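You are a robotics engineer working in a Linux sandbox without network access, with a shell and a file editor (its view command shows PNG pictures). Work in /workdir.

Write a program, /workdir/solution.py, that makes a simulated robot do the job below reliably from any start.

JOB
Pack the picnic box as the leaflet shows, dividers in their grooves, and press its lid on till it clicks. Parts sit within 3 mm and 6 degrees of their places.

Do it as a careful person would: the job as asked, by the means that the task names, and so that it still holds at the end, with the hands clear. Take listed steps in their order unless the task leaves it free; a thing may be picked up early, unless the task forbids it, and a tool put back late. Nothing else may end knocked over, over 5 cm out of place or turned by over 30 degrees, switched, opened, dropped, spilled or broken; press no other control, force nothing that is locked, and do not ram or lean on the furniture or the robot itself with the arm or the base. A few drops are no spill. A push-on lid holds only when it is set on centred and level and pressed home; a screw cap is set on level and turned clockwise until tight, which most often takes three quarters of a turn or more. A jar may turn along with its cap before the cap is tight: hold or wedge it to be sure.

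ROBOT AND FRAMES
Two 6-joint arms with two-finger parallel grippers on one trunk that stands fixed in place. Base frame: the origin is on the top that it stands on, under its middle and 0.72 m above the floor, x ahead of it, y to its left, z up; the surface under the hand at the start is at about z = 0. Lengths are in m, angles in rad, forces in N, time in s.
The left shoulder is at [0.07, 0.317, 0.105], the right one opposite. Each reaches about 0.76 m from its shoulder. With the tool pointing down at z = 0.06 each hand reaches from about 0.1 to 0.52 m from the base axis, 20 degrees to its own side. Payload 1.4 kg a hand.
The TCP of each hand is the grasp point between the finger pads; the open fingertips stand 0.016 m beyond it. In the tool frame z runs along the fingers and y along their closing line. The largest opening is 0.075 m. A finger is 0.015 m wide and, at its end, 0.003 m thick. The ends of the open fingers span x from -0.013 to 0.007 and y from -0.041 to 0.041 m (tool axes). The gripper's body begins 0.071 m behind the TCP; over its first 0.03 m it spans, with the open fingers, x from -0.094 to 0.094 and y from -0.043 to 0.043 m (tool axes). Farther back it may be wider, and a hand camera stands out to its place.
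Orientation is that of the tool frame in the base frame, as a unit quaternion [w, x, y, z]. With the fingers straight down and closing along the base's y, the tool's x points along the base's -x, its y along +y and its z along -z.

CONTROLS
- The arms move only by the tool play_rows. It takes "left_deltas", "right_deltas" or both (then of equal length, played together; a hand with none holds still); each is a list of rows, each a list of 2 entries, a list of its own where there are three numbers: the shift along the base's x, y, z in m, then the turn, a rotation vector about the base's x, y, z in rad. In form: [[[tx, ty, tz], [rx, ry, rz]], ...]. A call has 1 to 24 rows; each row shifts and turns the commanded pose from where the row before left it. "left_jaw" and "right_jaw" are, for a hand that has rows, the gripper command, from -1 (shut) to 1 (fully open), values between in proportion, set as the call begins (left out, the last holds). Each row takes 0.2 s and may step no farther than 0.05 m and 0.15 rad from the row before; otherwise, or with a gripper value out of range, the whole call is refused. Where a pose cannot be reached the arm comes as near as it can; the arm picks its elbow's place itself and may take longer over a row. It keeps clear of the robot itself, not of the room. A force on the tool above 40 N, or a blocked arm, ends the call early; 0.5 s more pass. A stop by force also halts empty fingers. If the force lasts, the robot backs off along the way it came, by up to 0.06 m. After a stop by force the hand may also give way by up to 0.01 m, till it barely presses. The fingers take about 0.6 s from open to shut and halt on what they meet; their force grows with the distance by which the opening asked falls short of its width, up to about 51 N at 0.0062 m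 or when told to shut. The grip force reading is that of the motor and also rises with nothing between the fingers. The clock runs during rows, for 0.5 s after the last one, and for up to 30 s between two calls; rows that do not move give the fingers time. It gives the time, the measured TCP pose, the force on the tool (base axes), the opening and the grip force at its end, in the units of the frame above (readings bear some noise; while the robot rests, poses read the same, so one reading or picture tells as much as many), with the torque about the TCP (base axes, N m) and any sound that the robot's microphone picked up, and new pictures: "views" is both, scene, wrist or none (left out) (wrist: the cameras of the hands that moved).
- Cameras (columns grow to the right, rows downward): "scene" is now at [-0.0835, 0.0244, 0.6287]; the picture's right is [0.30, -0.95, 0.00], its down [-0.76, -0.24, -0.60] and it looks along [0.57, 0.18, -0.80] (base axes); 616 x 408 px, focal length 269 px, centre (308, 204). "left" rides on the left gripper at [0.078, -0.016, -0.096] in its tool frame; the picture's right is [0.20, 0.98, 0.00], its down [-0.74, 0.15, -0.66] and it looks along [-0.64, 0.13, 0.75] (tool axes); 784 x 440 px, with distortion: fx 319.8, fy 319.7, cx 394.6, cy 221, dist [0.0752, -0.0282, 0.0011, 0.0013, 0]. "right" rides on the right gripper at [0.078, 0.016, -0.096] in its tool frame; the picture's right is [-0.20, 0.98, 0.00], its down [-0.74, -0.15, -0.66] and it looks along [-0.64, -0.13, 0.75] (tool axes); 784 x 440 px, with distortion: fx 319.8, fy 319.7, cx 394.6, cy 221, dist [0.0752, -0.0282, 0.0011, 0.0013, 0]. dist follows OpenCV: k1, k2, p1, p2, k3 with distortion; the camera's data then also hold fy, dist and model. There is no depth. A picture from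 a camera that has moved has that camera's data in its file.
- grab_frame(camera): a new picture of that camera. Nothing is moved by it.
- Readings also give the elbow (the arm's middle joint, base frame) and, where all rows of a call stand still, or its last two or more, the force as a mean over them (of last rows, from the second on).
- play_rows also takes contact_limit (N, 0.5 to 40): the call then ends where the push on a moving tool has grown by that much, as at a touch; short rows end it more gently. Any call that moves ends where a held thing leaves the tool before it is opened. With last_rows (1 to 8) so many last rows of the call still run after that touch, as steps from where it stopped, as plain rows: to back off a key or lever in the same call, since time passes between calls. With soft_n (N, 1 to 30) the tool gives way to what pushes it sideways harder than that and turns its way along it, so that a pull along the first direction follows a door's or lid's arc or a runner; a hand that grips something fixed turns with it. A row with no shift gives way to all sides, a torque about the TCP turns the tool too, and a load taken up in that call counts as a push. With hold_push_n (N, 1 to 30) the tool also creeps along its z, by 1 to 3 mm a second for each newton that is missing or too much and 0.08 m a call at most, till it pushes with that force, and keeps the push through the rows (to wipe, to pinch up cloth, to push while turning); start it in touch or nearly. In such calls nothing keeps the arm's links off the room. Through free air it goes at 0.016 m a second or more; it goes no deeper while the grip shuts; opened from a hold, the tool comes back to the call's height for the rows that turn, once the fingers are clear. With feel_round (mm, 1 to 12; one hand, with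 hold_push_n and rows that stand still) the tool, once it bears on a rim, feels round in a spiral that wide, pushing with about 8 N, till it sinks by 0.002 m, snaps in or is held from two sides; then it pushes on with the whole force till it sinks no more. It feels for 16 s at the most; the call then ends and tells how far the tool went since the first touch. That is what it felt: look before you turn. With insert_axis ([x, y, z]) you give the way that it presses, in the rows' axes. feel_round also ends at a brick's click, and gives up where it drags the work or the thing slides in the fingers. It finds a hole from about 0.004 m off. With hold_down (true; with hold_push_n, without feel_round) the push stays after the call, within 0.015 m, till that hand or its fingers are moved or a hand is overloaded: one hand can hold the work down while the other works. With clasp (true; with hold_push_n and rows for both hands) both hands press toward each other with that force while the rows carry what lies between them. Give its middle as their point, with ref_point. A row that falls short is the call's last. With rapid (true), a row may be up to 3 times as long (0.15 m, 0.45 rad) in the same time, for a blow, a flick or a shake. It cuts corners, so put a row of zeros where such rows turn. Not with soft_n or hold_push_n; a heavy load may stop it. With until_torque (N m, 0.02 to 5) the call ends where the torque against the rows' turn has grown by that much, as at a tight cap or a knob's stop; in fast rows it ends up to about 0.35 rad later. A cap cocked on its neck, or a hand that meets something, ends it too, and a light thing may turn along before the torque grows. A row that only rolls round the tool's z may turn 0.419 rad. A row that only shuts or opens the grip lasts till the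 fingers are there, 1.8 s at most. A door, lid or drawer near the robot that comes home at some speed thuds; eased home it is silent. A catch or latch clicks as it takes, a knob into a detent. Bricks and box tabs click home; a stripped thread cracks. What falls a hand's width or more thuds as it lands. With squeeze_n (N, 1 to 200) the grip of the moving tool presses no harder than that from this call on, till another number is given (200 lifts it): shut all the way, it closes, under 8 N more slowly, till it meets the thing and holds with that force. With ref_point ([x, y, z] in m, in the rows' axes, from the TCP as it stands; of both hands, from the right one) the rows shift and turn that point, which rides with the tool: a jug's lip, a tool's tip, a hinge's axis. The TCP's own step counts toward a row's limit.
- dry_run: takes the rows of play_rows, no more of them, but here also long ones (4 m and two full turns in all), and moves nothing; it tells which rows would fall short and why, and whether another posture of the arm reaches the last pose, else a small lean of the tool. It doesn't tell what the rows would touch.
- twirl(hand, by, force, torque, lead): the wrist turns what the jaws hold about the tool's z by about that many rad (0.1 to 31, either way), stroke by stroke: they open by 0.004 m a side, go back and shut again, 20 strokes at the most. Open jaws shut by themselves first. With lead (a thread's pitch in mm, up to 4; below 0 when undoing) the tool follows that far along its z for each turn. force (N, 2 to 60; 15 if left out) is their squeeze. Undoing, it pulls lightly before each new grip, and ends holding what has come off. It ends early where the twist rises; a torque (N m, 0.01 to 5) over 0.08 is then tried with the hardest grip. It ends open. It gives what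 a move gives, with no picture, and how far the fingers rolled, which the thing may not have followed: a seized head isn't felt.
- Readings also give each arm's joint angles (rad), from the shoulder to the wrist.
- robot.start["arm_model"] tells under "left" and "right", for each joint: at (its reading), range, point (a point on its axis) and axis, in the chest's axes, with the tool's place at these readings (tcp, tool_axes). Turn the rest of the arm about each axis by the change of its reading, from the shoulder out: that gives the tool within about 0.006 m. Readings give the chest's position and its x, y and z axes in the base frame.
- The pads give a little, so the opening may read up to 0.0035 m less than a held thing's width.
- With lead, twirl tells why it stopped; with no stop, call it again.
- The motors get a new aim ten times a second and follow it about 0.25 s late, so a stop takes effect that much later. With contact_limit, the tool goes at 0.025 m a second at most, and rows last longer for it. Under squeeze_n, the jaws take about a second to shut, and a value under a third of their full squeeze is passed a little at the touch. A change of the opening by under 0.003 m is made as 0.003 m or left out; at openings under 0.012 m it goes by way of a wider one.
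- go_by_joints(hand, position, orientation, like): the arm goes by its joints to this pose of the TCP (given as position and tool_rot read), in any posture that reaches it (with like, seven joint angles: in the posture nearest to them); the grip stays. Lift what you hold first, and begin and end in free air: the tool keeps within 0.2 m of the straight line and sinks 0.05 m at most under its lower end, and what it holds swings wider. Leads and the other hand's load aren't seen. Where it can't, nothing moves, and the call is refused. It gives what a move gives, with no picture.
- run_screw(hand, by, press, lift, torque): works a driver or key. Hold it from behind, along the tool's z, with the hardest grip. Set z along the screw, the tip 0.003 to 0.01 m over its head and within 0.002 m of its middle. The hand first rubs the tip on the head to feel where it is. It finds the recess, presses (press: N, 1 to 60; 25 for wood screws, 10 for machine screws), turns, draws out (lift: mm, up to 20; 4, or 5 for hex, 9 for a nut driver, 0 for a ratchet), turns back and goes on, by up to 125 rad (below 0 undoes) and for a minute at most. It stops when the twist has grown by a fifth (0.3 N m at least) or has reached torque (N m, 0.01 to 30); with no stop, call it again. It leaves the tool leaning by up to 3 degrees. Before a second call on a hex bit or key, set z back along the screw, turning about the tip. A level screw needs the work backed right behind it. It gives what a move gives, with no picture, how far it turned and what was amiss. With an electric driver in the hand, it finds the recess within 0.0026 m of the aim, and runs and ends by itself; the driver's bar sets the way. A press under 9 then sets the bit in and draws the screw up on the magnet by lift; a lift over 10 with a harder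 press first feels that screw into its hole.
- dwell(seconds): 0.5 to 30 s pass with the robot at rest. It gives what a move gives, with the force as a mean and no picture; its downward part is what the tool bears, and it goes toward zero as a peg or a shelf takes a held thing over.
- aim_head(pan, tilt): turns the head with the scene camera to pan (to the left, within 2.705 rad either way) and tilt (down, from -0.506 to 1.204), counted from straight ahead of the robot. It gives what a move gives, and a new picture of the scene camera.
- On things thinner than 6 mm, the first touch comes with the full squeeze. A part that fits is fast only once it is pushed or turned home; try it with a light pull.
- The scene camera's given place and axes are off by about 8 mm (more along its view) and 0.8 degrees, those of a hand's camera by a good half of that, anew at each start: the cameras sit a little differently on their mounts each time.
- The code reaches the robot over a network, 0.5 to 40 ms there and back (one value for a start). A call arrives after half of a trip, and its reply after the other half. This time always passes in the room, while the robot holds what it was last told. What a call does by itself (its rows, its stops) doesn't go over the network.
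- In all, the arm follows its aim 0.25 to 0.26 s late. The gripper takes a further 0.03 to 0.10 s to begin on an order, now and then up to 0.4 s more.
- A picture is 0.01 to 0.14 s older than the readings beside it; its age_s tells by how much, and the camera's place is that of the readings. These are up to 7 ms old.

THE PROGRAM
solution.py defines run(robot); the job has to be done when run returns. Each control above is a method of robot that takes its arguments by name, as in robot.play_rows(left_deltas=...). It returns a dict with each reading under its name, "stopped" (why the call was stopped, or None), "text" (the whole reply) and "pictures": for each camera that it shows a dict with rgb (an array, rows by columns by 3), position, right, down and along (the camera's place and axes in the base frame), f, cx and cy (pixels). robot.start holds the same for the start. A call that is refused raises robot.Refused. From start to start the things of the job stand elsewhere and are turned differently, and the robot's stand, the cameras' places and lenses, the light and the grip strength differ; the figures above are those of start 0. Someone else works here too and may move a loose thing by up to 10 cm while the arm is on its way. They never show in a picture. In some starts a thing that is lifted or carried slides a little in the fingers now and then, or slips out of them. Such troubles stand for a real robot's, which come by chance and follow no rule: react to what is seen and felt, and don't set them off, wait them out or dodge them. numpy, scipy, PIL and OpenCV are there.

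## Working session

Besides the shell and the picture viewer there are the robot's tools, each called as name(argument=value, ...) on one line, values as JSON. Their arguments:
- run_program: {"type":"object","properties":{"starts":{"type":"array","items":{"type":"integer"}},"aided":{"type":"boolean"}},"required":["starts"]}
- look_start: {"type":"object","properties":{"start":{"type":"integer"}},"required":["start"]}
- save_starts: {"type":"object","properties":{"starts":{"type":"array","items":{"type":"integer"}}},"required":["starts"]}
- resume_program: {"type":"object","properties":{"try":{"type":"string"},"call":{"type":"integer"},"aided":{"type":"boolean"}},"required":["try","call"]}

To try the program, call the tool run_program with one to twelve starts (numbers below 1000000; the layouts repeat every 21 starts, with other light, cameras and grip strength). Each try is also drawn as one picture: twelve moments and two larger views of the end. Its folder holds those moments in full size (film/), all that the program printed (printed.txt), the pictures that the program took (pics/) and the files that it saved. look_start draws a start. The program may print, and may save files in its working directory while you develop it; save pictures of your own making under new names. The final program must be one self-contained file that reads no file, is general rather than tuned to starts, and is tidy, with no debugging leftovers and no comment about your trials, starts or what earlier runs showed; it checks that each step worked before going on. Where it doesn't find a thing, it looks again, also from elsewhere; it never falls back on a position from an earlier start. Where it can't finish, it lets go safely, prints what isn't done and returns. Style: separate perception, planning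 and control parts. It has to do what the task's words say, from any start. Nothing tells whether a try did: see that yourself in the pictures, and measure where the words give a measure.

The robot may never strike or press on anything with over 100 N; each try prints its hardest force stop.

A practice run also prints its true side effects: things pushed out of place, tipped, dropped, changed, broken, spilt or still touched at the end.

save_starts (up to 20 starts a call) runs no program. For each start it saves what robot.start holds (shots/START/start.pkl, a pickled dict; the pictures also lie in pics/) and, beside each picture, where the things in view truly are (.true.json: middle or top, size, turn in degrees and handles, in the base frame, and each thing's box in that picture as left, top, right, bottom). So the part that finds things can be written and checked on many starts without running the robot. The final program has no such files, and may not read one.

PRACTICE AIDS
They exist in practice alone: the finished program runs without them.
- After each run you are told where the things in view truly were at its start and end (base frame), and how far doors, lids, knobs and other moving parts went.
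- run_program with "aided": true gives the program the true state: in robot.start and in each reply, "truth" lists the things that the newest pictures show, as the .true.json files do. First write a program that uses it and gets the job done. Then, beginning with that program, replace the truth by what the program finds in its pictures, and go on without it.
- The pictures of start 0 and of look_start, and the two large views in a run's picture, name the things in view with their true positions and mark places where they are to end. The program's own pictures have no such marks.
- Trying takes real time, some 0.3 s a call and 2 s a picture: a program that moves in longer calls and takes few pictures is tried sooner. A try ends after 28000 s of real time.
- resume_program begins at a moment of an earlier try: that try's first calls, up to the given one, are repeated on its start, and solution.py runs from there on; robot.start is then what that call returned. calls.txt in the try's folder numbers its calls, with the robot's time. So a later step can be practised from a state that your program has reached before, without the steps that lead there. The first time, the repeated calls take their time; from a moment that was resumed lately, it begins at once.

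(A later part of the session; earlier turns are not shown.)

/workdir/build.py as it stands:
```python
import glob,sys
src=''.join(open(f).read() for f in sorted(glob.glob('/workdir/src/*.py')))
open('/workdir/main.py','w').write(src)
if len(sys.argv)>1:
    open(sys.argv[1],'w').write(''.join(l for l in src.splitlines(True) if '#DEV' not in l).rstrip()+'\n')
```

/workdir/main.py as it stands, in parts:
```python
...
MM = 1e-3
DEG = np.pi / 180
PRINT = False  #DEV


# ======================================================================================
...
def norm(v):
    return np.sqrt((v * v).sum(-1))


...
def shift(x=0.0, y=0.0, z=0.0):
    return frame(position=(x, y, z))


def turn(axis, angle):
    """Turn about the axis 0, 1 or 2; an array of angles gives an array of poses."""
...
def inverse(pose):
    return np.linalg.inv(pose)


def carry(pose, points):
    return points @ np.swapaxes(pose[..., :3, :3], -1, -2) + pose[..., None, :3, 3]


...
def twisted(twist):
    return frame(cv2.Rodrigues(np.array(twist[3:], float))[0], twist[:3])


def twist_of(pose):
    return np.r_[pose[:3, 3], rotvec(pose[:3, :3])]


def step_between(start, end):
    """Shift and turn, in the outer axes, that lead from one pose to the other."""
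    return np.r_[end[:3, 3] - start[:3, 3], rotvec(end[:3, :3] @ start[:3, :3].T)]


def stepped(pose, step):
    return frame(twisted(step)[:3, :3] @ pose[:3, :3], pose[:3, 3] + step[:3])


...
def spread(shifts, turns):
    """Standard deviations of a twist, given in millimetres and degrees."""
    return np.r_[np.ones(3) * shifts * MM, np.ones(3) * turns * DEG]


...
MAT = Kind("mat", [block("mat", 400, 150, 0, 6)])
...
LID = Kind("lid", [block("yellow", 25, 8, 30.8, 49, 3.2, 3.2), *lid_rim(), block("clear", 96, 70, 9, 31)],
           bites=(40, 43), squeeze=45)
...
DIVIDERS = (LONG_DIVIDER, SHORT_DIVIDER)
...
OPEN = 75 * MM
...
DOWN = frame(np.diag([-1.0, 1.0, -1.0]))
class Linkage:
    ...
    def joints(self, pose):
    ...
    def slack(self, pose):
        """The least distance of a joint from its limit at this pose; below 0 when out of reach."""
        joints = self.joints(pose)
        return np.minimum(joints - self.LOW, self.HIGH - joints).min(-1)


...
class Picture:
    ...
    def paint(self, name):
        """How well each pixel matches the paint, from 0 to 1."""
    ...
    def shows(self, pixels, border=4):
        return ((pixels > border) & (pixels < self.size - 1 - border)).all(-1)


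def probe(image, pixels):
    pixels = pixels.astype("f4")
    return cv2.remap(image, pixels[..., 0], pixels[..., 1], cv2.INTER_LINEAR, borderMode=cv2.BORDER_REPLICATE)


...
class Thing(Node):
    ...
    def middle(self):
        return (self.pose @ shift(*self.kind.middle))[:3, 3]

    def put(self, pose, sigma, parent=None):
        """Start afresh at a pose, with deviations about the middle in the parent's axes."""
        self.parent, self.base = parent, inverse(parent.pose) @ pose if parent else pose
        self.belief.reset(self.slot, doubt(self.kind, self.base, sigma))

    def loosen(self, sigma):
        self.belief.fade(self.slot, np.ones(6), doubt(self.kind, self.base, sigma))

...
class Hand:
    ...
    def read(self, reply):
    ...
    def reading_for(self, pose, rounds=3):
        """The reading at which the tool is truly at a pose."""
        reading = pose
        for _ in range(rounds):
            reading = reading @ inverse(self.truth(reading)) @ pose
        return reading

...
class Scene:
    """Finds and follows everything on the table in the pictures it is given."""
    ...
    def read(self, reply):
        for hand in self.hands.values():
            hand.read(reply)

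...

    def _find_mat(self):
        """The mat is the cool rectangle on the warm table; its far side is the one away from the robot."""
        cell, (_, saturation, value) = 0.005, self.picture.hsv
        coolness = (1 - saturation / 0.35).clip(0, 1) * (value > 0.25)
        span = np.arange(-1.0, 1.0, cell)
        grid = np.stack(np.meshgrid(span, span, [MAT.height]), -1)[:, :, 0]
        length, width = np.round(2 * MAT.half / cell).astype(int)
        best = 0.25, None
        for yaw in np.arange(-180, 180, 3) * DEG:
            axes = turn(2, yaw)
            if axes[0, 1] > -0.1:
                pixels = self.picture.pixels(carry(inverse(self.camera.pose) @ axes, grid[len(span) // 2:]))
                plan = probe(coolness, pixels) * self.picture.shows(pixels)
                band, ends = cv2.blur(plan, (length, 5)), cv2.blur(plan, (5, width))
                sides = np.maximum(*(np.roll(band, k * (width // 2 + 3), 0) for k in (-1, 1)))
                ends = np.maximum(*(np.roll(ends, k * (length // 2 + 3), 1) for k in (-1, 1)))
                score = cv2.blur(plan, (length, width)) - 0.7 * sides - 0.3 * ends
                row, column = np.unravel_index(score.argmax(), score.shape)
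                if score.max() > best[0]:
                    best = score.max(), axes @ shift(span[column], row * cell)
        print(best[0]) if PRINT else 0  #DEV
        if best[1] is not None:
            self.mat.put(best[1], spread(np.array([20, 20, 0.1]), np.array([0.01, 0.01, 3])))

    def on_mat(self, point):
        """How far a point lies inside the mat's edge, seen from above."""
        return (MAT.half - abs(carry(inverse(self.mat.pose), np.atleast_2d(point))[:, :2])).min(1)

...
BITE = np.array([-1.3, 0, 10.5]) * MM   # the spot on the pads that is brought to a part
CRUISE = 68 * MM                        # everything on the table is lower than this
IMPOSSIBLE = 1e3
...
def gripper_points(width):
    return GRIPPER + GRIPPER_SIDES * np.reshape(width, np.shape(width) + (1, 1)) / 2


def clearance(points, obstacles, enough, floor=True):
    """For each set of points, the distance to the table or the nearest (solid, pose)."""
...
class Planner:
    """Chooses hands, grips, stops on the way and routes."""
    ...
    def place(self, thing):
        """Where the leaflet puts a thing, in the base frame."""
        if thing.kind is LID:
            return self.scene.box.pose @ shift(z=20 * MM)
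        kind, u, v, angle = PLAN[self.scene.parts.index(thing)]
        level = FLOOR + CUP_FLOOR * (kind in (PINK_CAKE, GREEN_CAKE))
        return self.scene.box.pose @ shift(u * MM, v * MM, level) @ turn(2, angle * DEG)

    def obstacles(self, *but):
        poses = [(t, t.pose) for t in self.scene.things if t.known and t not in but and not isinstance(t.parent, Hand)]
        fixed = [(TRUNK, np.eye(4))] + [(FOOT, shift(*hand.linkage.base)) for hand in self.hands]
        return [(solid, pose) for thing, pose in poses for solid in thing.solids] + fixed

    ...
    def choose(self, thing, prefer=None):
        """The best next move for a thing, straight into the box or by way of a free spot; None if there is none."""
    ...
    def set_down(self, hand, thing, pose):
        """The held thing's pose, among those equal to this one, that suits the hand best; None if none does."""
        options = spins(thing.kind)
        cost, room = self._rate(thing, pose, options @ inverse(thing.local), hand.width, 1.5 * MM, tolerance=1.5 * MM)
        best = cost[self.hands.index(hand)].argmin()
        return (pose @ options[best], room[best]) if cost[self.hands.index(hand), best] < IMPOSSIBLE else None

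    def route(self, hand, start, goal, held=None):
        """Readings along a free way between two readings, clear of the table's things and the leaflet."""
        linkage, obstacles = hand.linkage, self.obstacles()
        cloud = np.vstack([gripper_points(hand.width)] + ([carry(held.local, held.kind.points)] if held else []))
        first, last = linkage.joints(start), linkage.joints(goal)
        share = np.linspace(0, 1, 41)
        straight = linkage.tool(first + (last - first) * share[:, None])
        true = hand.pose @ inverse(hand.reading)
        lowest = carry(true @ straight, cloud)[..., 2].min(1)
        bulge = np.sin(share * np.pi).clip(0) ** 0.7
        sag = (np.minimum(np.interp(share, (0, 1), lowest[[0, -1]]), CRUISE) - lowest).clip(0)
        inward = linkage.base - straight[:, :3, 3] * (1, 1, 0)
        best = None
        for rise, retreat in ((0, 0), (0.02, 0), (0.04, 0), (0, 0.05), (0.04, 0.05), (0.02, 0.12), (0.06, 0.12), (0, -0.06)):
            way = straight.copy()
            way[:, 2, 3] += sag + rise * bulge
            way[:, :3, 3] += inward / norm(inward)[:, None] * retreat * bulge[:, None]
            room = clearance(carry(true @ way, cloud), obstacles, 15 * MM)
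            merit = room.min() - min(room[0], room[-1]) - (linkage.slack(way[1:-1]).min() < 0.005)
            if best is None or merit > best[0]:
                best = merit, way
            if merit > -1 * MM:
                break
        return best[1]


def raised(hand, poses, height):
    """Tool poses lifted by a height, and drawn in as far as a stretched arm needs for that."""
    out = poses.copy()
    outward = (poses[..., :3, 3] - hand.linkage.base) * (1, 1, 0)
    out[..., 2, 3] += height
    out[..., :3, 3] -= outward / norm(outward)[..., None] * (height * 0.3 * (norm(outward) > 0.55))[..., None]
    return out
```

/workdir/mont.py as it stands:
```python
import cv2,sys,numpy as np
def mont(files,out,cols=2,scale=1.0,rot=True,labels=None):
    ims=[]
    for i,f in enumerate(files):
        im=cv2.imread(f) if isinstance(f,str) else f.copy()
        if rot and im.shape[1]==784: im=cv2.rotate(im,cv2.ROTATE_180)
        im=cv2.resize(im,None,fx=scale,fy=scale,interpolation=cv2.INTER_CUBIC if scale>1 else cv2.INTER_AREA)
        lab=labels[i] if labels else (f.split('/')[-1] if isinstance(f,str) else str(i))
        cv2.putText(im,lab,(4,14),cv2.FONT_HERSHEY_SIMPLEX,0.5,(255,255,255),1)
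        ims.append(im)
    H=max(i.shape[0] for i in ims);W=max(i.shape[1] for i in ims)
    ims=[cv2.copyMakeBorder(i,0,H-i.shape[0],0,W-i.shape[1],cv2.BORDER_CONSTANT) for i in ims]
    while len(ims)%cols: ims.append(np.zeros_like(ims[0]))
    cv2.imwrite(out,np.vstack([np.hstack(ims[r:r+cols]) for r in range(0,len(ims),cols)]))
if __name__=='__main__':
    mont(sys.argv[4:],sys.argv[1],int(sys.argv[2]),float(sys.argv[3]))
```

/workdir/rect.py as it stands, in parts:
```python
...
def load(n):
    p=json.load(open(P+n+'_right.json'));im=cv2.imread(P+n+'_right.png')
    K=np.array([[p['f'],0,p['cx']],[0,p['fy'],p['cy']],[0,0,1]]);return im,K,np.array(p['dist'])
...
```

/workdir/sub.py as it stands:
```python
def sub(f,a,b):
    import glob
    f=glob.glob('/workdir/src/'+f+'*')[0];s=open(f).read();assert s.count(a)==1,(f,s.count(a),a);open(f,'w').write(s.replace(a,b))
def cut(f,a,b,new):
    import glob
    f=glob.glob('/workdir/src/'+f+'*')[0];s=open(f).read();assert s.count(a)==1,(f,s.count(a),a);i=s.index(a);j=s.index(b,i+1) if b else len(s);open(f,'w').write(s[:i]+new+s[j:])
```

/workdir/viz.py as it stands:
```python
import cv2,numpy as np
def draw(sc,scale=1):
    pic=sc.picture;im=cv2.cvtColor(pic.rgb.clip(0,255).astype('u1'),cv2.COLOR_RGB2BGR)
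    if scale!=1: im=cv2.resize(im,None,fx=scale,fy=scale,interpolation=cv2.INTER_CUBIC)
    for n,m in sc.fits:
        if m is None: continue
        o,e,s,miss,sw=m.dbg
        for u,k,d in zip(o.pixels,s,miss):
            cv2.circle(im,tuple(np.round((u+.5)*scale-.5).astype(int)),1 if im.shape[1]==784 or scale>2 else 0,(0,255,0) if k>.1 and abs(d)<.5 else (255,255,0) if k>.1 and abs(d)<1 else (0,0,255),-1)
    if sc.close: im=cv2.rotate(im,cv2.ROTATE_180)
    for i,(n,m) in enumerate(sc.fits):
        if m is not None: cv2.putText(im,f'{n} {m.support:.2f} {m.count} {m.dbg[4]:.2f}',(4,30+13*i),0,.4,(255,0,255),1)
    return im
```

View /workdir/start0/pics/000_scene.png

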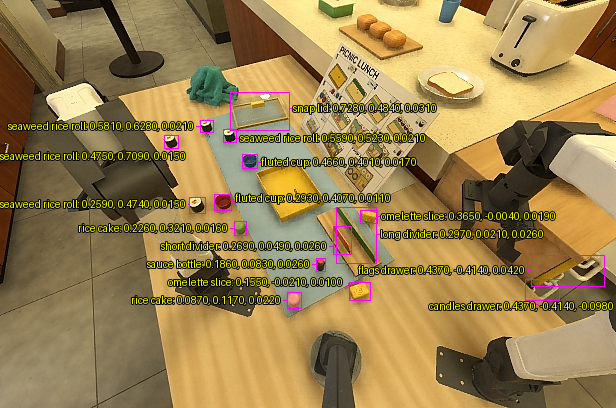

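```bash
cd /workdir; cat > /tmp/e.py <<'EOF'
from sub import *
cut('d','    def _find_mat(self):','    def on_mat(self',
'''    def _find_mat(self):
        """The mat is the cool rectangle on the warm table that bears the box; its y axis points ahead."""
        cell, (_, saturation, value) = 0.005, self.picture.hsv
        span = np.arange(-200, 201) * cell
        grid = np.stack(np.meshgrid(span, span, [MAT.height]), -1)[:, :, 0]
        pixels = self.picture.pixels(carry(inverse(self.camera.pose), grid))
        coolness = probe((1 - saturation / 0.35).clip(0, 1) * (value > 0.25), pixels) * self.picture.shows(pixels)
        yellow = probe(self.picture.paint("yellow"), pixels) * self.picture.shows(pixels)
        length, width = np.round(2 * MAT.half / cell).astype(int)
        best = 0.25, None
        for yaw in range(-180, 0, 3):
            spin = cv2.getRotationMatrix2D((200, 200), yaw, 1)
            plan, box = (cv2.warpAffine(image.astype("f4"), spin, image.shape) for image in (coolness, yellow))
            band, ends = cv2.blur(plan, (length, 5)), cv2.blur(plan, (5, width))
            sides = np.maximum(*(np.roll(band, k * (width // 2 + 3), 0) for k in (-1, 1)))
            ends = np.maximum(*(np.roll(ends, k * (length // 2 + 3), 1) for k in (-1, 1)))
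            borne = cv2.dilate(cv2.blur(box, (30, 22)), np.ones((width // 3, length // 2)))
            score = (cv2.blur(plan, (length, width)) - 0.7 * sides - 0.3 * ends) * (borne / 0.6).clip(0, 1)
            row, column = np.unravel_index(score.argmax(), score.shape)
            if score.max() > best[0]:
                best = score.max(), turn(2, yaw * DEG) @ shift(span[column], span[row])
        print(best[0]) if PRINT else 0  #DEV
        if best[1] is not None:
            self.mat.put(best[1], spread(np.array([20, 20, 0.1]), np.array([0.01, 0.01, 3])))

''')
EOF
python3 /tmp/e.py; python3 build.py; sed -i 's/^PRINT = False/PRINT = True/' main.py; time python3 t_scene.py 2>&1 | cut -c1-220 | paste - -
```

```text
0.6614287	0 2.4s err 2.2  (11) | left: []
0.60434365	1 3.2s err 1.9  (18) -pink cake | left: []
0.5159939	2 2.3s err 3.8  (22) !lid(297,-1) | left: ['p lid']
0.48545694	3 3.6s err 2.0  (8) !roll(11,0) | left: [' roll']
0.57623476	4 2.5s err 2.6  (44) -bottle | left: ['ottle']
0.3989146	5 4.4s err 4.9  (19) !long divider(11,1) !roll(11,0) !omelette(15,0) -bottle | left: ['ottle', ' roll', 'slice']
0.52750486	6 2.4s err 1.9  (13) !roll(472,0) | left: [' roll']
0.5558298	7 3.2s err 3.0  (9) | left: []
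0.49972355	8 3.0s err 3.4  (10) !roll(11,0) -pink cake | left: [' roll']
0.42432326	9 2.8s err 2.4  (10) | left: []
0.45043057	10 4.2s err 2.7  (10) !roll(11,0) -green cake | left: [' roll', ' cake']
0.42597193	11 3.1s err 2.4  (14) | left: []
0.5383097	12 3.6s err 3.1  (11) | left: []
0.5361294	13 2.7s err 3.1  (3) | left: []
0.5310902	14 2.3s err 2.6  (3) -roll | left: []
0.4008002	15 3.2s err 3.0  (5) | left: []
0.59223366	16 2.3s err 2.4  (7) | left: []
0.42888862	17 4.2s err 2.7  (4) -roll !omelette(102,0) | left: []
0.5479057	18 4.8s err 2.2  (8) -roll | left: [' roll']
0.54476535	19 7.2s err 2.6  (14) !roll(10,0) !roll(11,0) -blue cup | left: [' roll', ' roll', 'd cup']
0.552582	20 4.3s err 2.8  (9) !roll(143,0) | left: [' roll']
0.5666293	21 2.8s err 3.0  (13) -roll | left: []
0.41637355	22 3.4s err 2.5  (4) -pink cake | left: []
0.5289186	23 2.6s err 2.6  (24) | left: []
0.62284756	24 3.1s err 2.1  (9) !roll(11,0) | left: [' roll']
0.39241534	25 2.2s err 2.9  (18) !roll(14,0) !roll(11,0) !roll(12,0) -bottle | left: [' roll', 'ottle', ' roll', ' roll']
0.43925494	26 4.0s err 2.7  (5) !omelette(17,0) -bottle | left: ['ottle', 'slice']
0.55395186	27 3.3s err 1.8  (3) | left: []
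0.53190416	28 3.0s err 2.9  (6) | left: []
0.576484	29 3.2s err 3.3  (13) -pink cake | left: []
0.53371584	30 3.0s err 2.7  (12) | left: []
0.44175828	31 4.0s err 3.2  (8) -green cake | left: [' cake']
0.55976117	32 3.1s err 2.2  (3) | left: []
0.5269976	33 3.2s err 3.1  (10) | left: []
0.46361727	38 4.3s err 1.3  (8) -long divider -roll !omelette(187,0) | left: []
0.6326767	42 3.1s err 2.5  (12) | left: []
0.5028113	47 3.4s err 1.8  (15) !roll(10,0) !omelette(13,0) -bottle | left: ['ottle', ' roll', 'slice']
0.3792313	52 2.5s err 4.2  (14) !long divider(10,1) !roll(11,0) -green cake | left: [' roll']
0.42123696	59 2.7s err 1.1  (11) -roll -omelette | left: []
0.59033865	63 3.2s err 2.4  (18) !roll(11,0) !omelette(11,0) | left: [' roll', 'slice']
real	2m13.164s
user	2m15.475s
sys	0m2.770s
```

```bash
cd /workdir; cat lag.py; python3 lag.py 2>&1 | tail -70 | cut -c1-200
```

```text
from dev import *
np.set_printoptions(linewidth=200,suppress=True,precision=1)
for run in['005_start5','006_start26']:
    log=pickle.load(open(f'runs/{run}/log.pkl','rb'));st=log[0]
    kin={h:Kin(st['arm_model'][h]) for h in('left','right')}
    prev={h:np.array(st[h+'_joint angles'])[J] for h in kin}
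    for r in log[1:]:
        if 'hand' not in r: continue
        h=r['hand'];k=kin[h];q=np.array(r[h+'_joint angles'])[J]
        qc=k.ik(r['cmd'],q);qr=k.ik(T(q2R(r[h+'_tool_rot']),r[h+'_position']),q)
        if qc is None or qr is None: continue
        if not any('hand ' in x for x in r): print(h[0],'move',((qr-prev[h])*1e3).round(0).astype(int),'err',(qr-qc)*1e3)
        prev[h]=qr
r move [ 101  101 -164  276  241 -159] err [ -2.    4.1 -10.7   6.1  -4.9   5.3]
r move [-174 -455  621 -539 -378  448] err [  1.2   9.4 -10.4   8.4   4.9  -6.1]
r move [ 159    2   30  120  385 1395] err [ 1.9 -1.9  2.9 -1.  -3.4 -3.7]
r move [  22   83 -288  329   89 -288] err [ 1.2  1.4 -3.7  1.3 -2.2  8.1]
r move [ -67  -65   84 -279 -169 -853] err [-1.5  2.5  0.2  1.8  1.5  4.3]
r move [-227  163 -165  106 -193 -129] err [-1.2 -8.9 12.3 -9.4  8.7  4.6]
r move [  257  -144   177  -245   -80 -1285] err [ 0.4  0.5 -0.1  0.1  4.7  3.7]
r move [-110  -40  175  -41  380 2181] err [ -0.2   1.2  -3.9   3.1  -5.1 -12.6]
r move [   55   -19  -119   125  -327 -1878] err [-1.9  2.2  0.9 -6.9  7.1  1.9]
r move [  31   21  136  108  222 2372] err [ -0.4   2.1  -8.2   3.9  -4.4 -10. ]
r move [   45   380  -501   288  -319 -2197] err [ 0.9 -2.  -1.6 -5.3  5.8  5.1]
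r move [-326 -156  222 -214  -79  988] err [  1.5   9.8 -11.9  10.7   4.4  -4.4]
r move [  505    26   -62   121   571 -1228] err [-0.2  3.3 -4.7 -1.4 -3.1 -0.4]
r move [-341   84 -138   -7 -306 1238] err [  0.6   7.7 -14.1   8.6   8.   -3.4]
r move [ 1  1 -3 -2  0 -1] err [  2.4   4.7 -11.4   4.4   8.2  -3.6]
r move [ 0  1 -1  1  0  0] err [ 3.7  1.5 -6.8  3.1  8.2 -2.3]
r move [-2  4 -4  0  0  0] err [ 3.3  2.1 -5.4  1.   8.2 -0.8]
r move [ -1   7 -12   4  -2  -1] err [  3.2   5.3 -11.6   3.    6.4  -0.8]
r move [0 0 0 0 0 0] err [  2.1   8.8 -17.3   5.3   6.4  -1.9]
r move [ 2 -3  7 -4  2  2] err [  3.   10.  -16.    3.8   8.2  -1. ]
r move [ 1 -5  8  0 -2 -1] err [  2.3   8.7 -13.7   6.2   6.2  -3.6]
r move [ 0 -2  6  0  0  0] err [  1.   10.1 -13.2   8.7   6.   -4.9]
r move [ 2 -2 -1  1  1  2] err [  0.9   6.2 -10.8   8.4   7.   -5. ]
r move [ 2  0 -4 -1  0  4] err [  0.4   4.5 -11.1   6.1   7.2  -3.6]
r move [ 0  0 -1  1  0  0] err [-1.5  2.5 -8.5  5.5  7.2 -5.5]
r move [ 5  1 -1  0  0  5] err [ 1.   1.  -6.2  4.7  7.2 -3. ]
r move [-2  0 -2  0  1 -2] err [  1.1   3.5 -11.5   5.8   8.2  -2.9]
r move [-1  0  4  1  0 -1] err [  2.6   5.8 -11.2   7.7   7.9  -1.4]
r move [-2 -4 12 -5 -2  0] err [ 2.5  4.1 -2.7  4.3  5.9  0.5]
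r move [-3 -1  2 -1  0  1] err [ 1.3  5.4 -4.3  4.6  5.9  3.3]
r move [ 0  1 -7  2 -1  0] err [ 1.3  6.9 -6.9  3.1  5.2  3.3]
r move [ 0  0 -3  1  1  0] err [ 1.6  7.  -5.5 -0.2  6.2  3.6]
r move [ 0 -1  0  1  0  0] err [ 2.   5.8 -1.4 -3.2  6.2  4. ]
r move [ 0 -2 -2  4  0 -2] err [ 1.9  4.2  0.4 -3.3  6.2  1.9]
r move [0 0 0 0 0 0] err [ 1.9  4.2 -3.6  0.6  6.2  1.9]
r move [0 0 4 1 0 0] err [ 2.3  3.8 -3.5  5.4  6.   2.3]
r move [-1  1  0 -1  0  1] err [ 1.7  4.8 -7.8  8.7  6.   3.8]
r move [ 1 -1  2 -1  0 -1] err [  2.7   4.3 -10.1  11.5   5.9   2.7]
r move [ 407  -26  164 -135    0  397] err [-1.3  7.1 -7.4  6.9 -5.  -5.3]
r move [-2 -3  1 -1 -1 -2] err [-3.   3.6 -6.   6.3 -6.  -7. ]
r move [ 4  0  0 -1  9  2] err [ 1.4  3.4 -5.6  5.6  2.9 -4.6]
r move [-3  2 -4  1 -2  1] err [-1.1  5.  -9.4  7.1  1.  -3.1]
r move [ 0  0 -1  0  0  0] err [ -1.3   5.3 -10.    7.2   1.   -3.3]
r move [0 0 0 0 0 0] err [-1.5  5.2 -9.8  7.2  1.  -3.5]
r move [ 0  0 -1  0  0  0] err [ -1.8   5.4 -10.4   7.7   1.   -3.8]
r move [ 215 -770  662 -657 -172 -580] err [-3.   5.7 -6.   9.   1.9  2.6]
l move [  840   161  -110   -55     0 -1434] err [ 4.  -8.9 19.8 -9.8 -3.8  4.9]
l move [-178  154 -268  108    5 2168] err [ 2.2 -1.2 -4.7  1.5  1.1 -7. ]
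l move [ -34 -158  273 -109    0  753] err [ 1.9  2.5  1.1 -1.8  1.  -6.1]
l move [ 1  2 -2  2  1  4] err [ 3.1  4.  -1.1  0.6  1.9 -2.2]
l move [  207     6    -8     0    -1 -2927] err [ 0.4 -5.2 15.3 -8.1  0.6  3.2]
l move [-499 -481  648 -163   -1 1757] err [ 1.8  3.5 -4.9  7.7 -0.1 -8.2]
r move [-286  469 -363  652  172  503] err [ 0.4 -4.1 -0.1  0.4  1.3 -7.6]
r move [-318   -9  195 -180    3 -674] err [ 1.4  3.9 -4.3  1.7  4.3  3.7]
r move [ -168  -175   159    65  -343 -1381] err [ 0.1  1.5  1.  -5.6  6.3  3.6]
r move [ 269 -134  153 -439  710 2466] err [ 0.1  2.8 -2.2  4.9 -3.4 -6.3]
r move [-556  175 -163   63 -168 -157] err [-1.  -2.9  1.7 -3.9  4.7 -0.3]
r move [ 566 -127  118  298 -196 -447] err [ -0.7 -11.6   5.8   0.8   6.8   5.3]
r move [  40 -339  318 -404   63   15] err [-2.5 -6.3  0.1  6.3 -3.9 -5.7]
r move [ -256   846 -1043   533   -69  -235] err [ -2.5 -11.8  13.5  -9.1   7.3  -0.8]
r move [  134    -4    48    41   -85 -1434] err [-2.8 -1.   2.  -6.5  2.7  1.7]
r move [-159   53   20  -70  166 2965] err [ -2.1   0.3  -5.7   8.2  -4.9 -14.7]
r move [  -77   101  -115  -407    -8 -1294] err [ 1.8 -8.2  9.7  1.1  5.1  8. ]
r move [ 524 -389  315  497  -67  176] err [ 0.4 -5.4  3.5 -4.3  6.4 -7.6]
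r move [ 722 -174  340 -159   -8   26] err [ 6.  -6.1  6.8  0.8 -1.3 -0.1]
l move [-177  252 -358   94    3 -163] err [-0.3 -4.6  3.  -4.   3.   3.6]
l move [  150  -122   208   -78    -4 -1422] err [-1.4 -0.7  4.9 -1.5 -0.9  1.4]
l move [-216 -280  395 -533 -315  625] err [ -0.5  -1.7   2.2   3.8   7.  -11.4]
l move [ 120 -114  165 -318  451  795] err [-4.4 -2.   0.4  5.2 -6.7 -5.9]
l move [ 147   82 -104  700 -129  199] err [-3.7 -6.7  4.4 -1.9  5.8 -3.7]
```

```bash
cd /workdir; df -h . | tail -1; ls runs/007_start17 runs/007_start17/pics | head -40; head -20 runs/007_start17/calls.txt | cut -c1-200; du -sh runs/*; cat runs/007_start17/pics/001_left.json; python3 - <<'EOF'
import pickle
l=pickle.load(open('/workdir/runs/007_start17/log.pkl','rb'))
r=l[1]
for k,v in r.items():
    if k!='pictures': print(k,str(v)[:900])
for k,v in r['pictures'].items(): print(k,{a:b for a,b in v.items() if a!='rgb'})
print({k:v for k,v in l[-1].items() if k!='pictures'})
EOF
cat mont.py zoom.py
```

```text
/dev/vda        252G  1.9G   80G   3% /
runs/007_start17:
calls.txt
film
film.png
log.pkl
pics
printed.txt
solution.py

runs/007_start17/pics:
000_left.json
000_left.png
000_right.json
000_right.png
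000_scene.json
000_scene.png
001_left.json
001_left.png
002_left.json
002_left.png
004_left.json
004_left.png
005_left.json
005_left.png
006_left.json
006_left.png
008_left.json
008_left.png
009_right.json
009_right.png
011_right.json
011_right.png
012_right.json
012_right.png
013_right.json
013_right.png
015_right.json
015_right.png
016_right.json
016_right.png
1 3.8 s play_rows
2 5.5 s play_rows
3 7.4 s play_rows
4 9.1 s play_rows
5 10.8 s play_rows
6 12.8 s play_rows
7 16.3 s play_rows
8 18.0 s play_rows
9 19.7 s play_rows
10 21.4 s play_rows
11 23.2 s play_rows
12 25.1 s play_rows
13 27.0 s play_rows
14 30.3 s play_rows
15 30.3 s grab_frame
16 32.3 s play_rows
17 32.3 s grab_frame
18 34.4 s play_rows
19 34.4 s grab_frame
20 37.3 s play_rows
1.4M	runs/002_start1
31M	runs/004_start5
75M	runs/005_start5
63M	runs/006_start26
42M	runs/007_start17
{"position": [0.3126, 0.2695, 0.222], "right": [0.9774, 0.2109, 0.0128], "down": [0.1632, -0.7918, 0.5887], "along": [0.1342, -0.5733, -0.8083], "f": 319.8, "cx": 394.6, "cy": 221.0, "fy": 319.7, "dist": [0.0752, -0.0282, 0.0011, 0.0013, 0], "model": "radial", "age_s": 0.032}stopped None
text clock: 3.8
left_position: [0.3288, 0.2001, 0.1196]
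left_tool_rot: [-0.032, 0.704, 0.709, 0.028]
left_wrist_force: [1.9, -1.7, 1.2]
left_mean force: [1.33, -1.13, 0.47]
left_wrist_torque: [0.0, 0.01, 0.03]
left_grip_width: 0.0751
left_gripper_force: 0.1
left_joint angles: [0.531, 0.169, 0.0, 1.681, 1.34, 1.642, -1.031]
left_elbow: [0.1162, 0.267, 0.3651]
right_position: [0.398, -0.2975, 0.131]
right_tool_rot: [0.0, 0.002, 1.0, 0.002]
right_wrist_force: [-0.3, 0.1, -0.1]
right_mean force: [0.17, 0.19, 0.12]
right_wrist_torque: [0.01, -0.01, 0.03]
right_grip_width: 0.0751
right_gripper_force: 0.0
right_joint angles: [0.005, 0.433, 0.0, 1.272, 1.436, 1.567, 0.009]
right_elbow: [0.191, -0.2991, 0.3447]
left joints allow a turn about the tool's z of: [0.873, -3.316]
chest position: [-0.0, 0.0001, 0.105]
chest axes: [[1.0, 0.0, 0.0], [0.0, 1.0, 0.0], [0.0, 0.0, 1.0]]
head pan, tilt: [-0.098, 0.
clock 3.8
left_position [0.3288, 0.2001, 0.1196]
left_tool_rot [-0.032, 0.704, 0.709, 0.028]
left_wrist_force [1.9, -1.7, 1.2]
left_mean force [1.33, -1.13, 0.47]
left_wrist_torque [0.0, 0.01, 0.03]
left_grip_width 0.0751
left_gripper_force 0.1
left_joint angles [0.531, 0.169, 0.0, 1.681, 1.34, 1.642, -1.031]
left_elbow [0.1162, 0.267, 0.3651]
right_position [0.398, -0.2975, 0.131]
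right_tool_rot [0.0, 0.002, 1.0, 0.002]
right_wrist_force [-0.3, 0.1, -0.1]
right_mean force [0.17, 0.19, 0.12]
right_wrist_torque [0.01, -0.01, 0.03]
right_grip_width 0.0751
right_gripper_force 0.0
right_joint angles [0.005, 0.433, 0.0, 1.272, 1.436, 1.567, 0.009]
right_elbow [0.191, -0.2991, 0.3447]
left joints allow a turn about the tool's z of [0.873, -3.316]
chest position [-0.0, 0.0001, 0.105]
chest axes [[1.0, 0.0, 0.0], [0.0, 1.0, 0.0], [0.0, 0.0, 1.0]]
head pan, tilt [-0.098, 0.937]
cmd [[-6.09993324e-17  1.00000000e+00 -5.33675007e-18  3.30000000e-01]
 [ 9.96194698e-01  6.12323400e-17  8.71557427e-02  2.00000000e-01]
 [ 8.71557427e-02  0.00000000e+00 -9.96194698e-01  1.20000000e-01]
 [ 0.00000000e+00  0.00000000e+00  0.00000000e+00  1.00000000e+00]]
hand left
left {'position': array([0.3126, 0.2695, 0.222 ]), 'right': array([0.9774, 0.2109, 0.0128]), 'down': array([ 0.1632, -0.7918,  0.5887]), 'along': array([ 0.1342, -0.5733, -0.8083]), 'f': 319.8, 'cx': 394.6, 'cy': 221.0, 'fy': 319.7, 'dist': array([ 0.0752, -0.0282,  0.0011,  0.0013,  0.    ]), 'model': 'radial', 'age_s': 0.032}
{'stopped': None, 'text': 'taken', 'taken': ''}
import cv2,sys,numpy as np
def mont(files,out,cols=2,scale=1.0,rot=True,labels=None):
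    ims=[]
    for i,f in enumerate(files):
        im=cv2.imread(f) if isinstance(f,str) else f.copy()
        if rot and im.shape[1]==784: im=cv2.rotate(im,cv2.ROTATE_180)
        im=cv2.resize(im,None,fx=scale,fy=scale,interpolation=cv2.INTER_CUBIC if scale>1 else cv2.INTER_AREA)
        lab=labels[i] if labels else (f.split('/')[-1] if isinstance(f,str) else str(i))
        cv2.putText(im,lab,(4,14),cv2.FONT_HERSHEY_SIMPLEX,0.5,(255,255,255),1)
        ims.append(im)
    H=max(i.shape[0] for i in ims);W=max(i.shape[1] for i in ims)
    ims=[cv2.copyMakeBorder(i,0,H-i.shape[0],0,W-i.shape[1],cv2.BORDER_CONSTANT) for i in ims]
    while len(ims)%cols: ims.append(np.zeros_like(ims[0]))
    cv2.imwrite(out,np.vstack([np.hstack(ims[r:r+cols]) for r in range(0,len(ims),cols)]))
if __name__=='__main__':
    mont(sys.argv[4:],sys.argv[1],int(sys.argv[2]),float(sys.argv[3]))
import pickle,cv2,numpy as np,sys
from mont import mont
def crop(log,i,x,y,w,h,s):
    p=next(iter(log[i]['pictures'].values()));im=cv2.rotate(cv2.cvtColor(p['rgb'],cv2.COLOR_RGB2BGR),cv2.ROTATE_180)
    im=cv2.copyMakeBorder(im,200,200,200,200,0)[y+200-h//2:y+200+h//2,x+200-w//2:x+200+w//2]
    return cv2.resize(im,None,fx=s,fy=s,interpolation=cv2.INTER_CUBIC)
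if __name__=='__main__':
    log=pickle.load(open('runs/006_start26/log.pkl','rb'))
    mont([crop(log,*a,120,110,3.4) for a in[(35,700,305),(28,317,355),(33,427,340),(26,415,335),(24,190,280),(30,240,285),(35,88,240),(24,690,340),(38,385,300),(38,610,390),(36,190,395),(40,260,175)]],'v/a.png',4,1,labels=['']*12)
```

```bash
cd /workdir; cat > src/f_control.py <<'EOF'
# ======================================================================================
# Control: moving an arm
# ======================================================================================

class Setback(Exception):
    """A step did not work out and has to be begun again."""


class Arm:
    """Moves one hand, and passes on to the scene what the robot reports."""

    STRIDE, SWING, ROWS = 0.04, 0.14, 24

    def __init__(self, robot, planner, hand):
        self.robot, self.planner, self.scene, self.hand = robot, planner, planner.scene, hand
        self.command, self.held, self.reply = hand.reading, None, {}

    def rows(self, poses):
        """Rows that lead the commanded pose along the poses, skipping those that lie close together."""
        rows, last = [], self.command
        for pose, after in zip(poses, poses[1:] + [None]):
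            if after is None or self._length(step_between(last, after)) > 1:
                step = step_between(last, pose)
                count = int(self._length(step)) + 1
                rows += [(step / count).reshape(2, 3).tolist()] * count
                last = pose
        return rows

    def _length(self, step):
        return max(norm(step[:3]) / self.STRIDE, norm(step[3:]) / self.SWING)

    def play(self, *poses, still=0, opening=None, **options):
        """Play commanded poses; tells whether they were played to the end."""
        name, rows = self.hand.name, self.rows(list(poses)) + [[[0, 0, 0], [0, 0, 0]]] * still
        if opening is not None:
            options[name + "_jaw"] = float(np.clip(2 * opening / OPEN - 1, -1, 1))
        for first in range(0, len(rows), self.ROWS):
            self.reply = self.robot.play_rows(**{name + "_deltas": rows[first:first + self.ROWS]}, **options)
            self.scene.read(self.reply)
            if self.reply["stopped"] or any(key.startswith(name + " hand") for key in self.reply):
                log("STOP", self.reply["stopped"], [(k, v) for k, v in self.reply.items() if " hand" in k])  #DEV
                self.command = self.hand.reading
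                return False
        self.command = poses[-1] if poses else self.command
        return True

    def aimed(self, pose):
        """The command that should bring the tool truly to a nearby pose."""
        return stepped(self.command, step_between(self.hand.reading, self.hand.reading_for(pose)))

    def miss(self, pose, lever=25 * MM):
        """How far the worst of the points within a lever's length of the pads is from where it should be."""
        step = step_between(self.hand.pose @ shift(*BITE), pose @ shift(*BITE))
        return max(norm(step[:3]), lever * norm(step[3:]))

    def slide(self, pose, tolerance=np.inf, lever=25 * MM, **options):
        """Go straight to a true pose, and correct until the tool is within the tolerance of it."""
        for attempt in range(6):
            if (attempt or tolerance < np.inf) and self.miss(pose, lever) <= tolerance:
                break
            if not self.play(self.aimed(pose), still=1, **options):
                raise Setback("the arm was stopped")
            log("   slide", step_between(self.hand.pose, pose) * 1e3, self.hand.force)  #DEV

    def lowest(self, pose):
        """The height of the lowest point of the gripper, or of what it holds, at a tool pose."""
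        points = carry(pose, gripper_points(self.hand.width))
        if self.held:
            points = np.vstack([points, carry(pose @ self.held.local, self.held.kind.points)])
        return points[:, 2].min()

    def above(self, pose):
        return raised(self.hand, pose, max(CRUISE - self.lowest(pose), 0))

    def rise(self):
        if self.lowest(self.hand.pose) < CRUISE - 8 * MM:
            self.play(self.aimed(self.above(self.hand.pose)))

    def travel(self, pose, opening=None):
        """Go over everything on the table to a true pose."""
        self.rise()
        way = self.planner.route(self.hand, self.hand.reading, self.hand.reading_for(pose), self.held)
        if not self.play(*way[1:], still=1, opening=opening):
            self.planner.barred.append((self.hand, pose))
            raise Setback("the arm did not get there")
        log("   travel", step_between(self.hand.pose, pose) * 1e3)  #DEV

    def look(self):
        if self.held:
            self.held.loosen(spread(0.4, 0.8))
        self.scene.observe(self.hand.name, self.robot.grab_frame(camera=self.hand.name)["pictures"][self.hand.name])


# ======================================================================================
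# Control: the job
# ======================================================================================

class Packer:
    """Packs the parts one by one, and checks each step by sight or touch."""

    ATTEMPTS = 8

    def __init__(self, robot):
        self.robot, self.scene = robot, Scene(robot.start)
        self.planner = Planner(self.scene)
        self.arms = {hand: Arm(robot, self.planner, hand) for hand in self.planner.hands}

    def run(self):
        self.scene.observe("scene", self.robot.start["pictures"]["scene"])
        self.survey()
        self.finish()

    def finish(self):
        for thing in (*self.scene.parts, self.scene.lid):
            if thing.parent is not self.scene.box:
                checkpoint(self, thing)  #DEV
                if not self.pack(thing):
                    print("Not done from here on: the", thing.kind.name)
                    return

    # ---- looking ----------------------------------------------------------------------

    def overview(self):
        self.scene.observe("scene", self.robot.grab_frame(camera="scene")["pictures"]["scene"])

    def make_way(self, arm, point):
        """Draw the other arm back if it stands near a point."""
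        for other in self.arms.values():
            if other is not arm and self.planner.crowds(other.hand, arm.hand, point):
                other.travel(self.planner.parking(other.hand))

    def inspect(self, point, swings=(0,), distance=0.07):
        """Look at a point from above with the hand that reaches it best."""
        for swing in swings:
            hand, pose = self.planner.viewpoint(point, swing, distance)
            arm = self.arms[hand]
            self.make_way(arm, point)
            arm.travel(pose)
            arm.look()

    def survey(self):
        self.inspect(self.scene.box.middle, (-50 * DEG, 50 * DEG), 0.1)

    def locate(self, thing):
        if not thing.known or thing.missed > thing.seen:
            self.overview()
        if not thing.known:
            raise Setback("it is not to be seen")

    # ---- packing ----------------------------------------------------------------------

    def pack(self, thing):
        for _ in range(self.ATTEMPTS):
            try:
                arm, move = self.pick(thing)
                if move.spot is not None:
                    self.put(arm, lambda: move.spot, None)
                    continue
                if thing.kind in DIVIDERS:
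                    self.insert(arm)
                elif thing.kind is LID:
                    self.close(arm)
                else:
                    self.put(arm, lambda: self.planner.place(thing), self.scene.box)
                return True
            except Setback as reason:
                print("Trying again with the %s: %s" % (thing.kind.name, reason))
                return False  #DEV
        return False

    def pick(self, thing):
        self.locate(thing)
        move = self.planner.choose(thing)
        for _ in range(4):
            if move is None:
                raise Setback("no grip reaches it")
            log("pick", thing.kind.name, move.hand.name, move.cost, thing.middle * 1e3, move.spot is None)  #DEV
            arm = self.arms[move.hand]
            self.make_way(arm, thing.middle)
            arm.travel(arm.above(thing.pose @ move.tool), move.opening)
            arm.look()
            if thing.seen < self.scene.count:
                raise Setback("it is not where it was")
            move = self.planner.choose(thing, prefer=(move.hand, thing.pose @ move.tool))
            if move and move.hand is arm.hand and arm.miss(arm.above(thing.pose @ move.tool), 0.06) < 25 * MM:
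                break
        top = carry(thing.pose, thing.kind.points)[:, 2].max()
        height = top + 6 * MM - arm.lowest(thing.pose @ move.tool)
        arm.slide(raised(arm.hand, thing.pose @ move.tool, height), opening=move.opening)
        arm.look()
        arm.slide(raised(arm.hand, thing.pose @ move.tool, height - 3 * MM), 2 * MM)
        arm.slide(thing.pose @ move.tool, 1.2 * MM)
        arm.look()
        arm.slide(thing.pose @ move.tool, 1.2 * MM)
        arm.play(still=1, opening=0, squeeze_n=thing.kind.squeeze)
        log(" shut", arm.hand.width * 1e3, move.width * 1e3, arm.reply[arm.hand.name + "_gripper_force"], twist_of(move.tool @ inverse(arm.hand.pose) @ thing.pose) * 1e3)  #DEV
        if not -7 * MM < arm.hand.width - move.width < 4 * MM:
            arm.play(still=3, opening=move.opening)
            arm.rise()
            raise Setback("the fingers did not close on it")
        thing.put(arm.hand.pose @ pinched(thing.kind, inverse(arm.hand.pose) @ thing.pose, inverse(move.tool)),
                  spread(np.array([1, 0.3, 1]), np.array([2, 2, 2]) * (1 if thing.kind.small else 0.5)), arm.hand)
        arm.held = thing
        arm.rise()
        return arm, move

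    def bring(self, arm, target):
        """Carry the held thing to above a target; gives a function for the tool's pose there, as it is refined."""
        thing = arm.held
        choice = self.planner.set_down(arm.hand, thing, target())
        if choice is None:
            raise Setback("it cannot be set down as it is held")
        spin = inverse(target()) @ choice[0]

        def goal(offset=np.eye(4)):
            return target() @ offset @ spin @ inverse(thing.local)

        log("bring room", choice[1] * 1e3)  #DEV
        self.make_way(arm, target()[:3, 3])
        arm.travel(arm.above(goal()))
        arm.look()
        return goal, choice[1]

    def release(self, arm, parent, gap):
        thing = arm.held
        thing.put(thing.pose, spread(1.5, 3 if thing.kind.small else 1), parent)
        arm.held = None
        arm.play(still=3, opening=arm.hand.width + 2 * gap)
        arm.rise()
        arm.look()
        log("DONE", thing.kind.name, thing.seen == self.scene.count, twist_of(inverse(self.planner.place(thing)) @ thing.pose) * 1e3)  #DEV

    def put(self, arm, target, parent):
        goal, room = self.bring(arm, target)
        for height, tolerance in ((34, 2), (14, 1), (0.5, 0.8)):
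            arm.slide(goal(shift(z=height * MM)), tolerance * MM)
            arm.look()
            arm.slide(goal(shift(z=height * MM)), tolerance * MM)
        self.release(arm, parent, np.clip(room + 0.5 * MM, 2.5 * MM, 6 * MM))

    def insert(self, arm):
        thing = arm.held
        goal, _ = self.bring(arm, lambda: self.planner.place(thing))
        half = thing.kind.half[0]
        for height, tolerance in ((32, 1.5), (26, 0.7), (26, 0.5)):
            arm.slide(goal(shift(z=height * MM)), tolerance * MM, half)
            arm.look()
            log(" hover", twist_of(inverse(self.planner.place(thing)) @ thing.pose) * 1e3)  #DEV
        for height in (22, 18, 12, 6, 0):
            done = arm.play(arm.aimed(goal(shift(z=height * MM))), still=2, contact_limit=8)
            arm.look()
            log(" down", done, arm.hand.force, twist_of(inverse(self.planner.place(thing)) @ thing.pose) * 1e3)  #DEV
        self.release(arm, self.scene.box, 6 * MM)

    def close(self, arm):
        thing = arm.held
        goal, _ = self.bring(arm, lambda: self.planner.place(thing))
        for height, tolerance in ((26, 2), (10, 1), (10, 0.8)):
            arm.slide(goal(shift(z=height * MM)), tolerance * MM, 0.1)
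            arm.look()
        arm.play(arm.aimed(goal(shift(z=2 * MM))), still=2, contact_limit=6)
        arm.look()
        arm.play(still=12, hold_push_n=25)
        log(arm.reply["text"])  #DEV
        arm.look()
        self.release(arm, self.scene.box, 8 * MM)


def run(robot):
    Packer(robot).run()
EOF
cat > /tmp/e.py <<'EOF'
from sub import *
sub('a','PRINT = False  #DEV\n','PRINT = False  #DEV\nlog = checkpoint = lambda *a: None  #DEV\n')
sub('e','''    def route(self, hand''','''    def viewpoint(self, point, swing, distance):
        """A hand, and its pose for a look at a point from a distance beyond the fingertips."""
        best = None
        for hand, tilt, spin in itertools.product(self.hands, (0, 15, 30, 45), (0, -30, 30, -60, 60)):
            x, y, _ = point - hand.linkage.base
            pose = (shift(*point) @ turn(2, np.arctan2(y, x)) @ turn(1, -tilt * DEG) @ turn(2, swing + spin * DEG)
                    @ DOWN @ shift(0.2 * distance, 0, -distance - 16 * MM))
            pose[2, 3] += max(CRUISE - carry(pose, gripper_points(hand.width))[:, 2].min(), 0)
            room = clearance(carry(pose, gripper_points(OPEN)), self.obstacles(), 20 * MM)
            cost = (np.hypot(x, y) + 0.003 * tilt + 0.002 * abs(spin) + 50 * (20 * MM - room)
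                    + IMPOSSIBLE * (hand.linkage.slack(hand.reading_for(pose, rounds=1)) < 0.06))
            if best is None or cost < best[0]:
                best = cost, hand, pose
        return best[1:]

    def parking(self, hand):
        """A pose out of the way, close to the arm's foot."""
        outward = np.sign(hand.linkage.base[1]) * 15 * DEG
        return shift(*hand.linkage.base) @ turn(2, outward) @ shift(0.2, 0, 0.15) @ DOWN

    def crowds(self, idle, busy, point):
        """Whether an idle hand stands near the line on which the other arm reaches for a point."""
        line = np.linspace(busy.linkage.base, point, 12)
        here = idle.pose[:3, 3]
        return norm((line - here)[:, :2]).min() < 0.3 and norm(here - self.parking(idle)[:3, 3]) > 0.04

    def route(self, hand''')
sub('e','''def raised(hand, poses, height):''','''def pinched(kind, held, planned):
    """A thing's pose in the tool's frame once the pads have centred it and turned it flat against them."""
    axis = held[:3, :3] @ planned[1, :3]
    if kind.is_round:
        axis = np.array([0, 1, 0]) - held[:3, 2] * held[1, 2]
    swing = np.cross(axis / norm(axis), (0, 1, 0))
    pads = shift(*BITE)
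    held = pads @ twisted(np.r_[0, 0, 0, swing]) @ inverse(pads) @ held
    return shift(y=-carry(held, kind.middle[None])[0, 1]) @ held


def raised(hand, poses, height):''')
EOF
python3 /tmp/e.py; python3 build.py
cat > rec.py <<'EOF'
"""dev recorder: logs calls, snapshots the scene before each observe, checkpoints the packer."""
import pickle,io,os,time,sys,numpy as np
import main as M
np.set_printoptions(linewidth=200,suppress=True,precision=1)
SHARED={n:v for n,v in vars(M).items() if isinstance(v,(M.Kind,M.Solid))}
for n,v in list(SHARED.items()):
    if isinstance(v,M.Kind):
        SHARED[n+'.solids']=v.solids
IDS={id(v):n for n,v in SHARED.items()}
class P(pickle.Pickler):
    def persistent_id(s,o):
        if id(o) in IDS: return IDS[id(o)]
        if isinstance(o,Rec): return 'robot'
        if isinstance(o,(M.Picture,M.Match)): return 'none'
class U(pickle.Unpickler):
    robot=None
    def persistent_load(s,k): return s.robot if k=='robot' else None if k=='none' else SHARED[k]
def save(o,f):
    with open(f,'wb') as h: P(h,4).dump(o)
def load(f,robot=None):
    u=U(open(f,'rb'));u.robot=robot;return u.load()
class Rec:
    def __init__(s,robot,n=0):
        s.r=robot;s.start=robot.start;s.Refused=robot.Refused;s.n=n;s.clock=0;os.makedirs('snap',exist_ok=True);s.f=open('log.pkl','wb');s.truth=robot.start.get('truth');s.keep('start',{},robot.start)
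    def keep(s,name,kw,r):
        q={k:v for k,v in r.items() if k!='pictures'};pickle.dump((s.n,name,kw,q),s.f);s.f.flush();s.clock=r.get('clock',s.clock);s.truth=r.get('truth',s.truth)
    def __getattr__(s,name):
        def call(**kw):
            r=getattr(s.r,name)(**kw);s.n+=1;s.keep(name,kw,r);return r
        return call
def install(rec):
    out=open('dev.txt','w');t0=time.time()
    def log(*a): print(f'{rec.n:4d} {rec.clock:6.1f} {time.time()-t0:5.0f}',*a,file=out,flush=True)
    M.log=log
    obs=M.Scene.observe
    def observe(sc,name,data):
        save((sc,name,data,rec.truth),f'snap/{rec.n:04d}{name[0]}.pkl');t=time.process_time();obs(sc,name,data)
        log('  look',name,f'{time.process_time()-t:.1f}s',' | '.join(f'{k[:16]} {m.support:.2f}/{m.count}' for k,m in sc.fits if m))
    M.Scene.observe=observe
    def checkpoint(pk,thing):
        log('=== ',thing.kind.name);save(pk,f'snap/cp{rec.n:04d}.pkl')
    M.checkpoint=checkpoint
    return log
def run(robot,resume=None):
    rec=Rec(robot,int(resume[-8:-4]) if resume else 0);log=install(rec)
    try:
        if resume:
            pk=load(resume,rec);pk.finish()
        else: M.run(rec)
    finally: log('end')
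EOF
cat > solution.py <<'EOF'
import sys; sys.path.insert(0,'/workdir')
import rec
def run(robot): rec.run(robot)
EOF
cat > snap.py <<'EOF'
"""snap.py run idx.. : re-run observe on snapshots, draw overlays to v/a.png"""
import sys,glob,rec,time
from main import *
from viz import draw
from mont import mont
d=glob.glob(f'/workdir/runs/{int(sys.argv[1]):03d}_*')[0];ims=[];lab=[];raw='-r' in sys.argv
for a in [x for x in sys.argv[2:] if x[0]!='-']:
    for f in glob.glob(f'{d}/snap/{int(a):04d}*.pkl'):
        sc,name,data,truth=rec.load(f);sc.observe(name,data);print(a,' | '.join(f'{k} {m.support:.2f}/{m.count}/{m.dbg[4]:.1f}' for k,m in sc.fits if m))
        if raw: sc.fits=[]
        ims.append(draw(sc));lab.append(a)
mont(ims,'/workdir/v/a.png',2 if len(ims)>1 else 1,1 if len(ims)>1 else 2,labels=lab,rot=False)
EOF
python3 - <<'EOF'
import sys;sys.path.insert(0,'/workdir')
import pickle,main as M,numpy as np
np.set_printoptions(linewidth=200,suppress=True,precision=3)
for n in (0,5):
    st=pickle.load(open(f'/workdir/shots/{n}/start.pkl','rb'));sc=M.Scene(st);sc.observe('scene',st['pictures']['scene']);pl=M.Planner(sc)
    for sw in(-.87,.87):
        h,p=pl.viewpoint(sc.box.middle,sw,.1);print(h.name,p,h.linkage.joints(p))
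    for h in pl.hands: print(h.linkage.joints(pl.parking(h)),h.linkage.slack(pl.parking(h)))
    print(pl.route(h,h.reading,pl.parking(h))[::10,:3,3])
EOF
```

```text
left [[-0.467  0.884  0.     0.378]
 [ 0.884  0.467  0.     0.246]
 [ 0.     0.    -1.     0.135]
 [ 0.     0.     0.     1.   ]] [-0.269  0.308  1.431  1.403 -0.    -0.816]
left [[-0.793 -0.609  0.     0.372]
 [-0.609  0.793  0.     0.216]
 [ 0.     0.    -1.     0.135]
 [ 0.     0.     0.     1.   ]] [-0.162  0.308  1.431  1.403 -0.     0.816]
[ 0.262 -0.101  1.823  1.42  -0.    -0.   ] 0.11548970417546855
[-0.262 -0.101  1.823  1.42  -0.     0.   ] 0.11548970417546855
[[ 0.3   -0.242  0.131]
 [ 0.293 -0.273  0.136]
 [ 0.283 -0.302  0.141]
 [ 0.27  -0.329  0.146]
 [ 0.253 -0.352  0.15 ]]
right [[-0.945  0.328  0.     0.353]
 [ 0.328  0.945  0.    -0.108]
 [ 0.     0.    -1.     0.135]
 [ 0.     0.     0.     1.   ]] [ 0.487  0.426  1.267  1.448 -0.    -0.82 ]
right [[-0.164 -0.987  0.     0.369]
 [-0.987  0.164  0.    -0.134]
 [ 0.     0.    -1.     0.135]
 [ 0.     0.     0.     1.   ]] [ 0.586  0.426  1.267  1.448 -0.     0.82 ]
[ 0.262 -0.101  1.823  1.42  -0.    -0.   ] 0.11548970417546855
[-0.262 -0.101  1.823  1.42  -0.     0.   ] 0.11548970417546855
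[[ 0.397 -0.297  0.131]
 [ 0.364 -0.318  0.143]
 [ 0.328 -0.334  0.15 ]
 [ 0.291 -0.345  0.152]
 [ 0.253 -0.352  0.15 ]]
```

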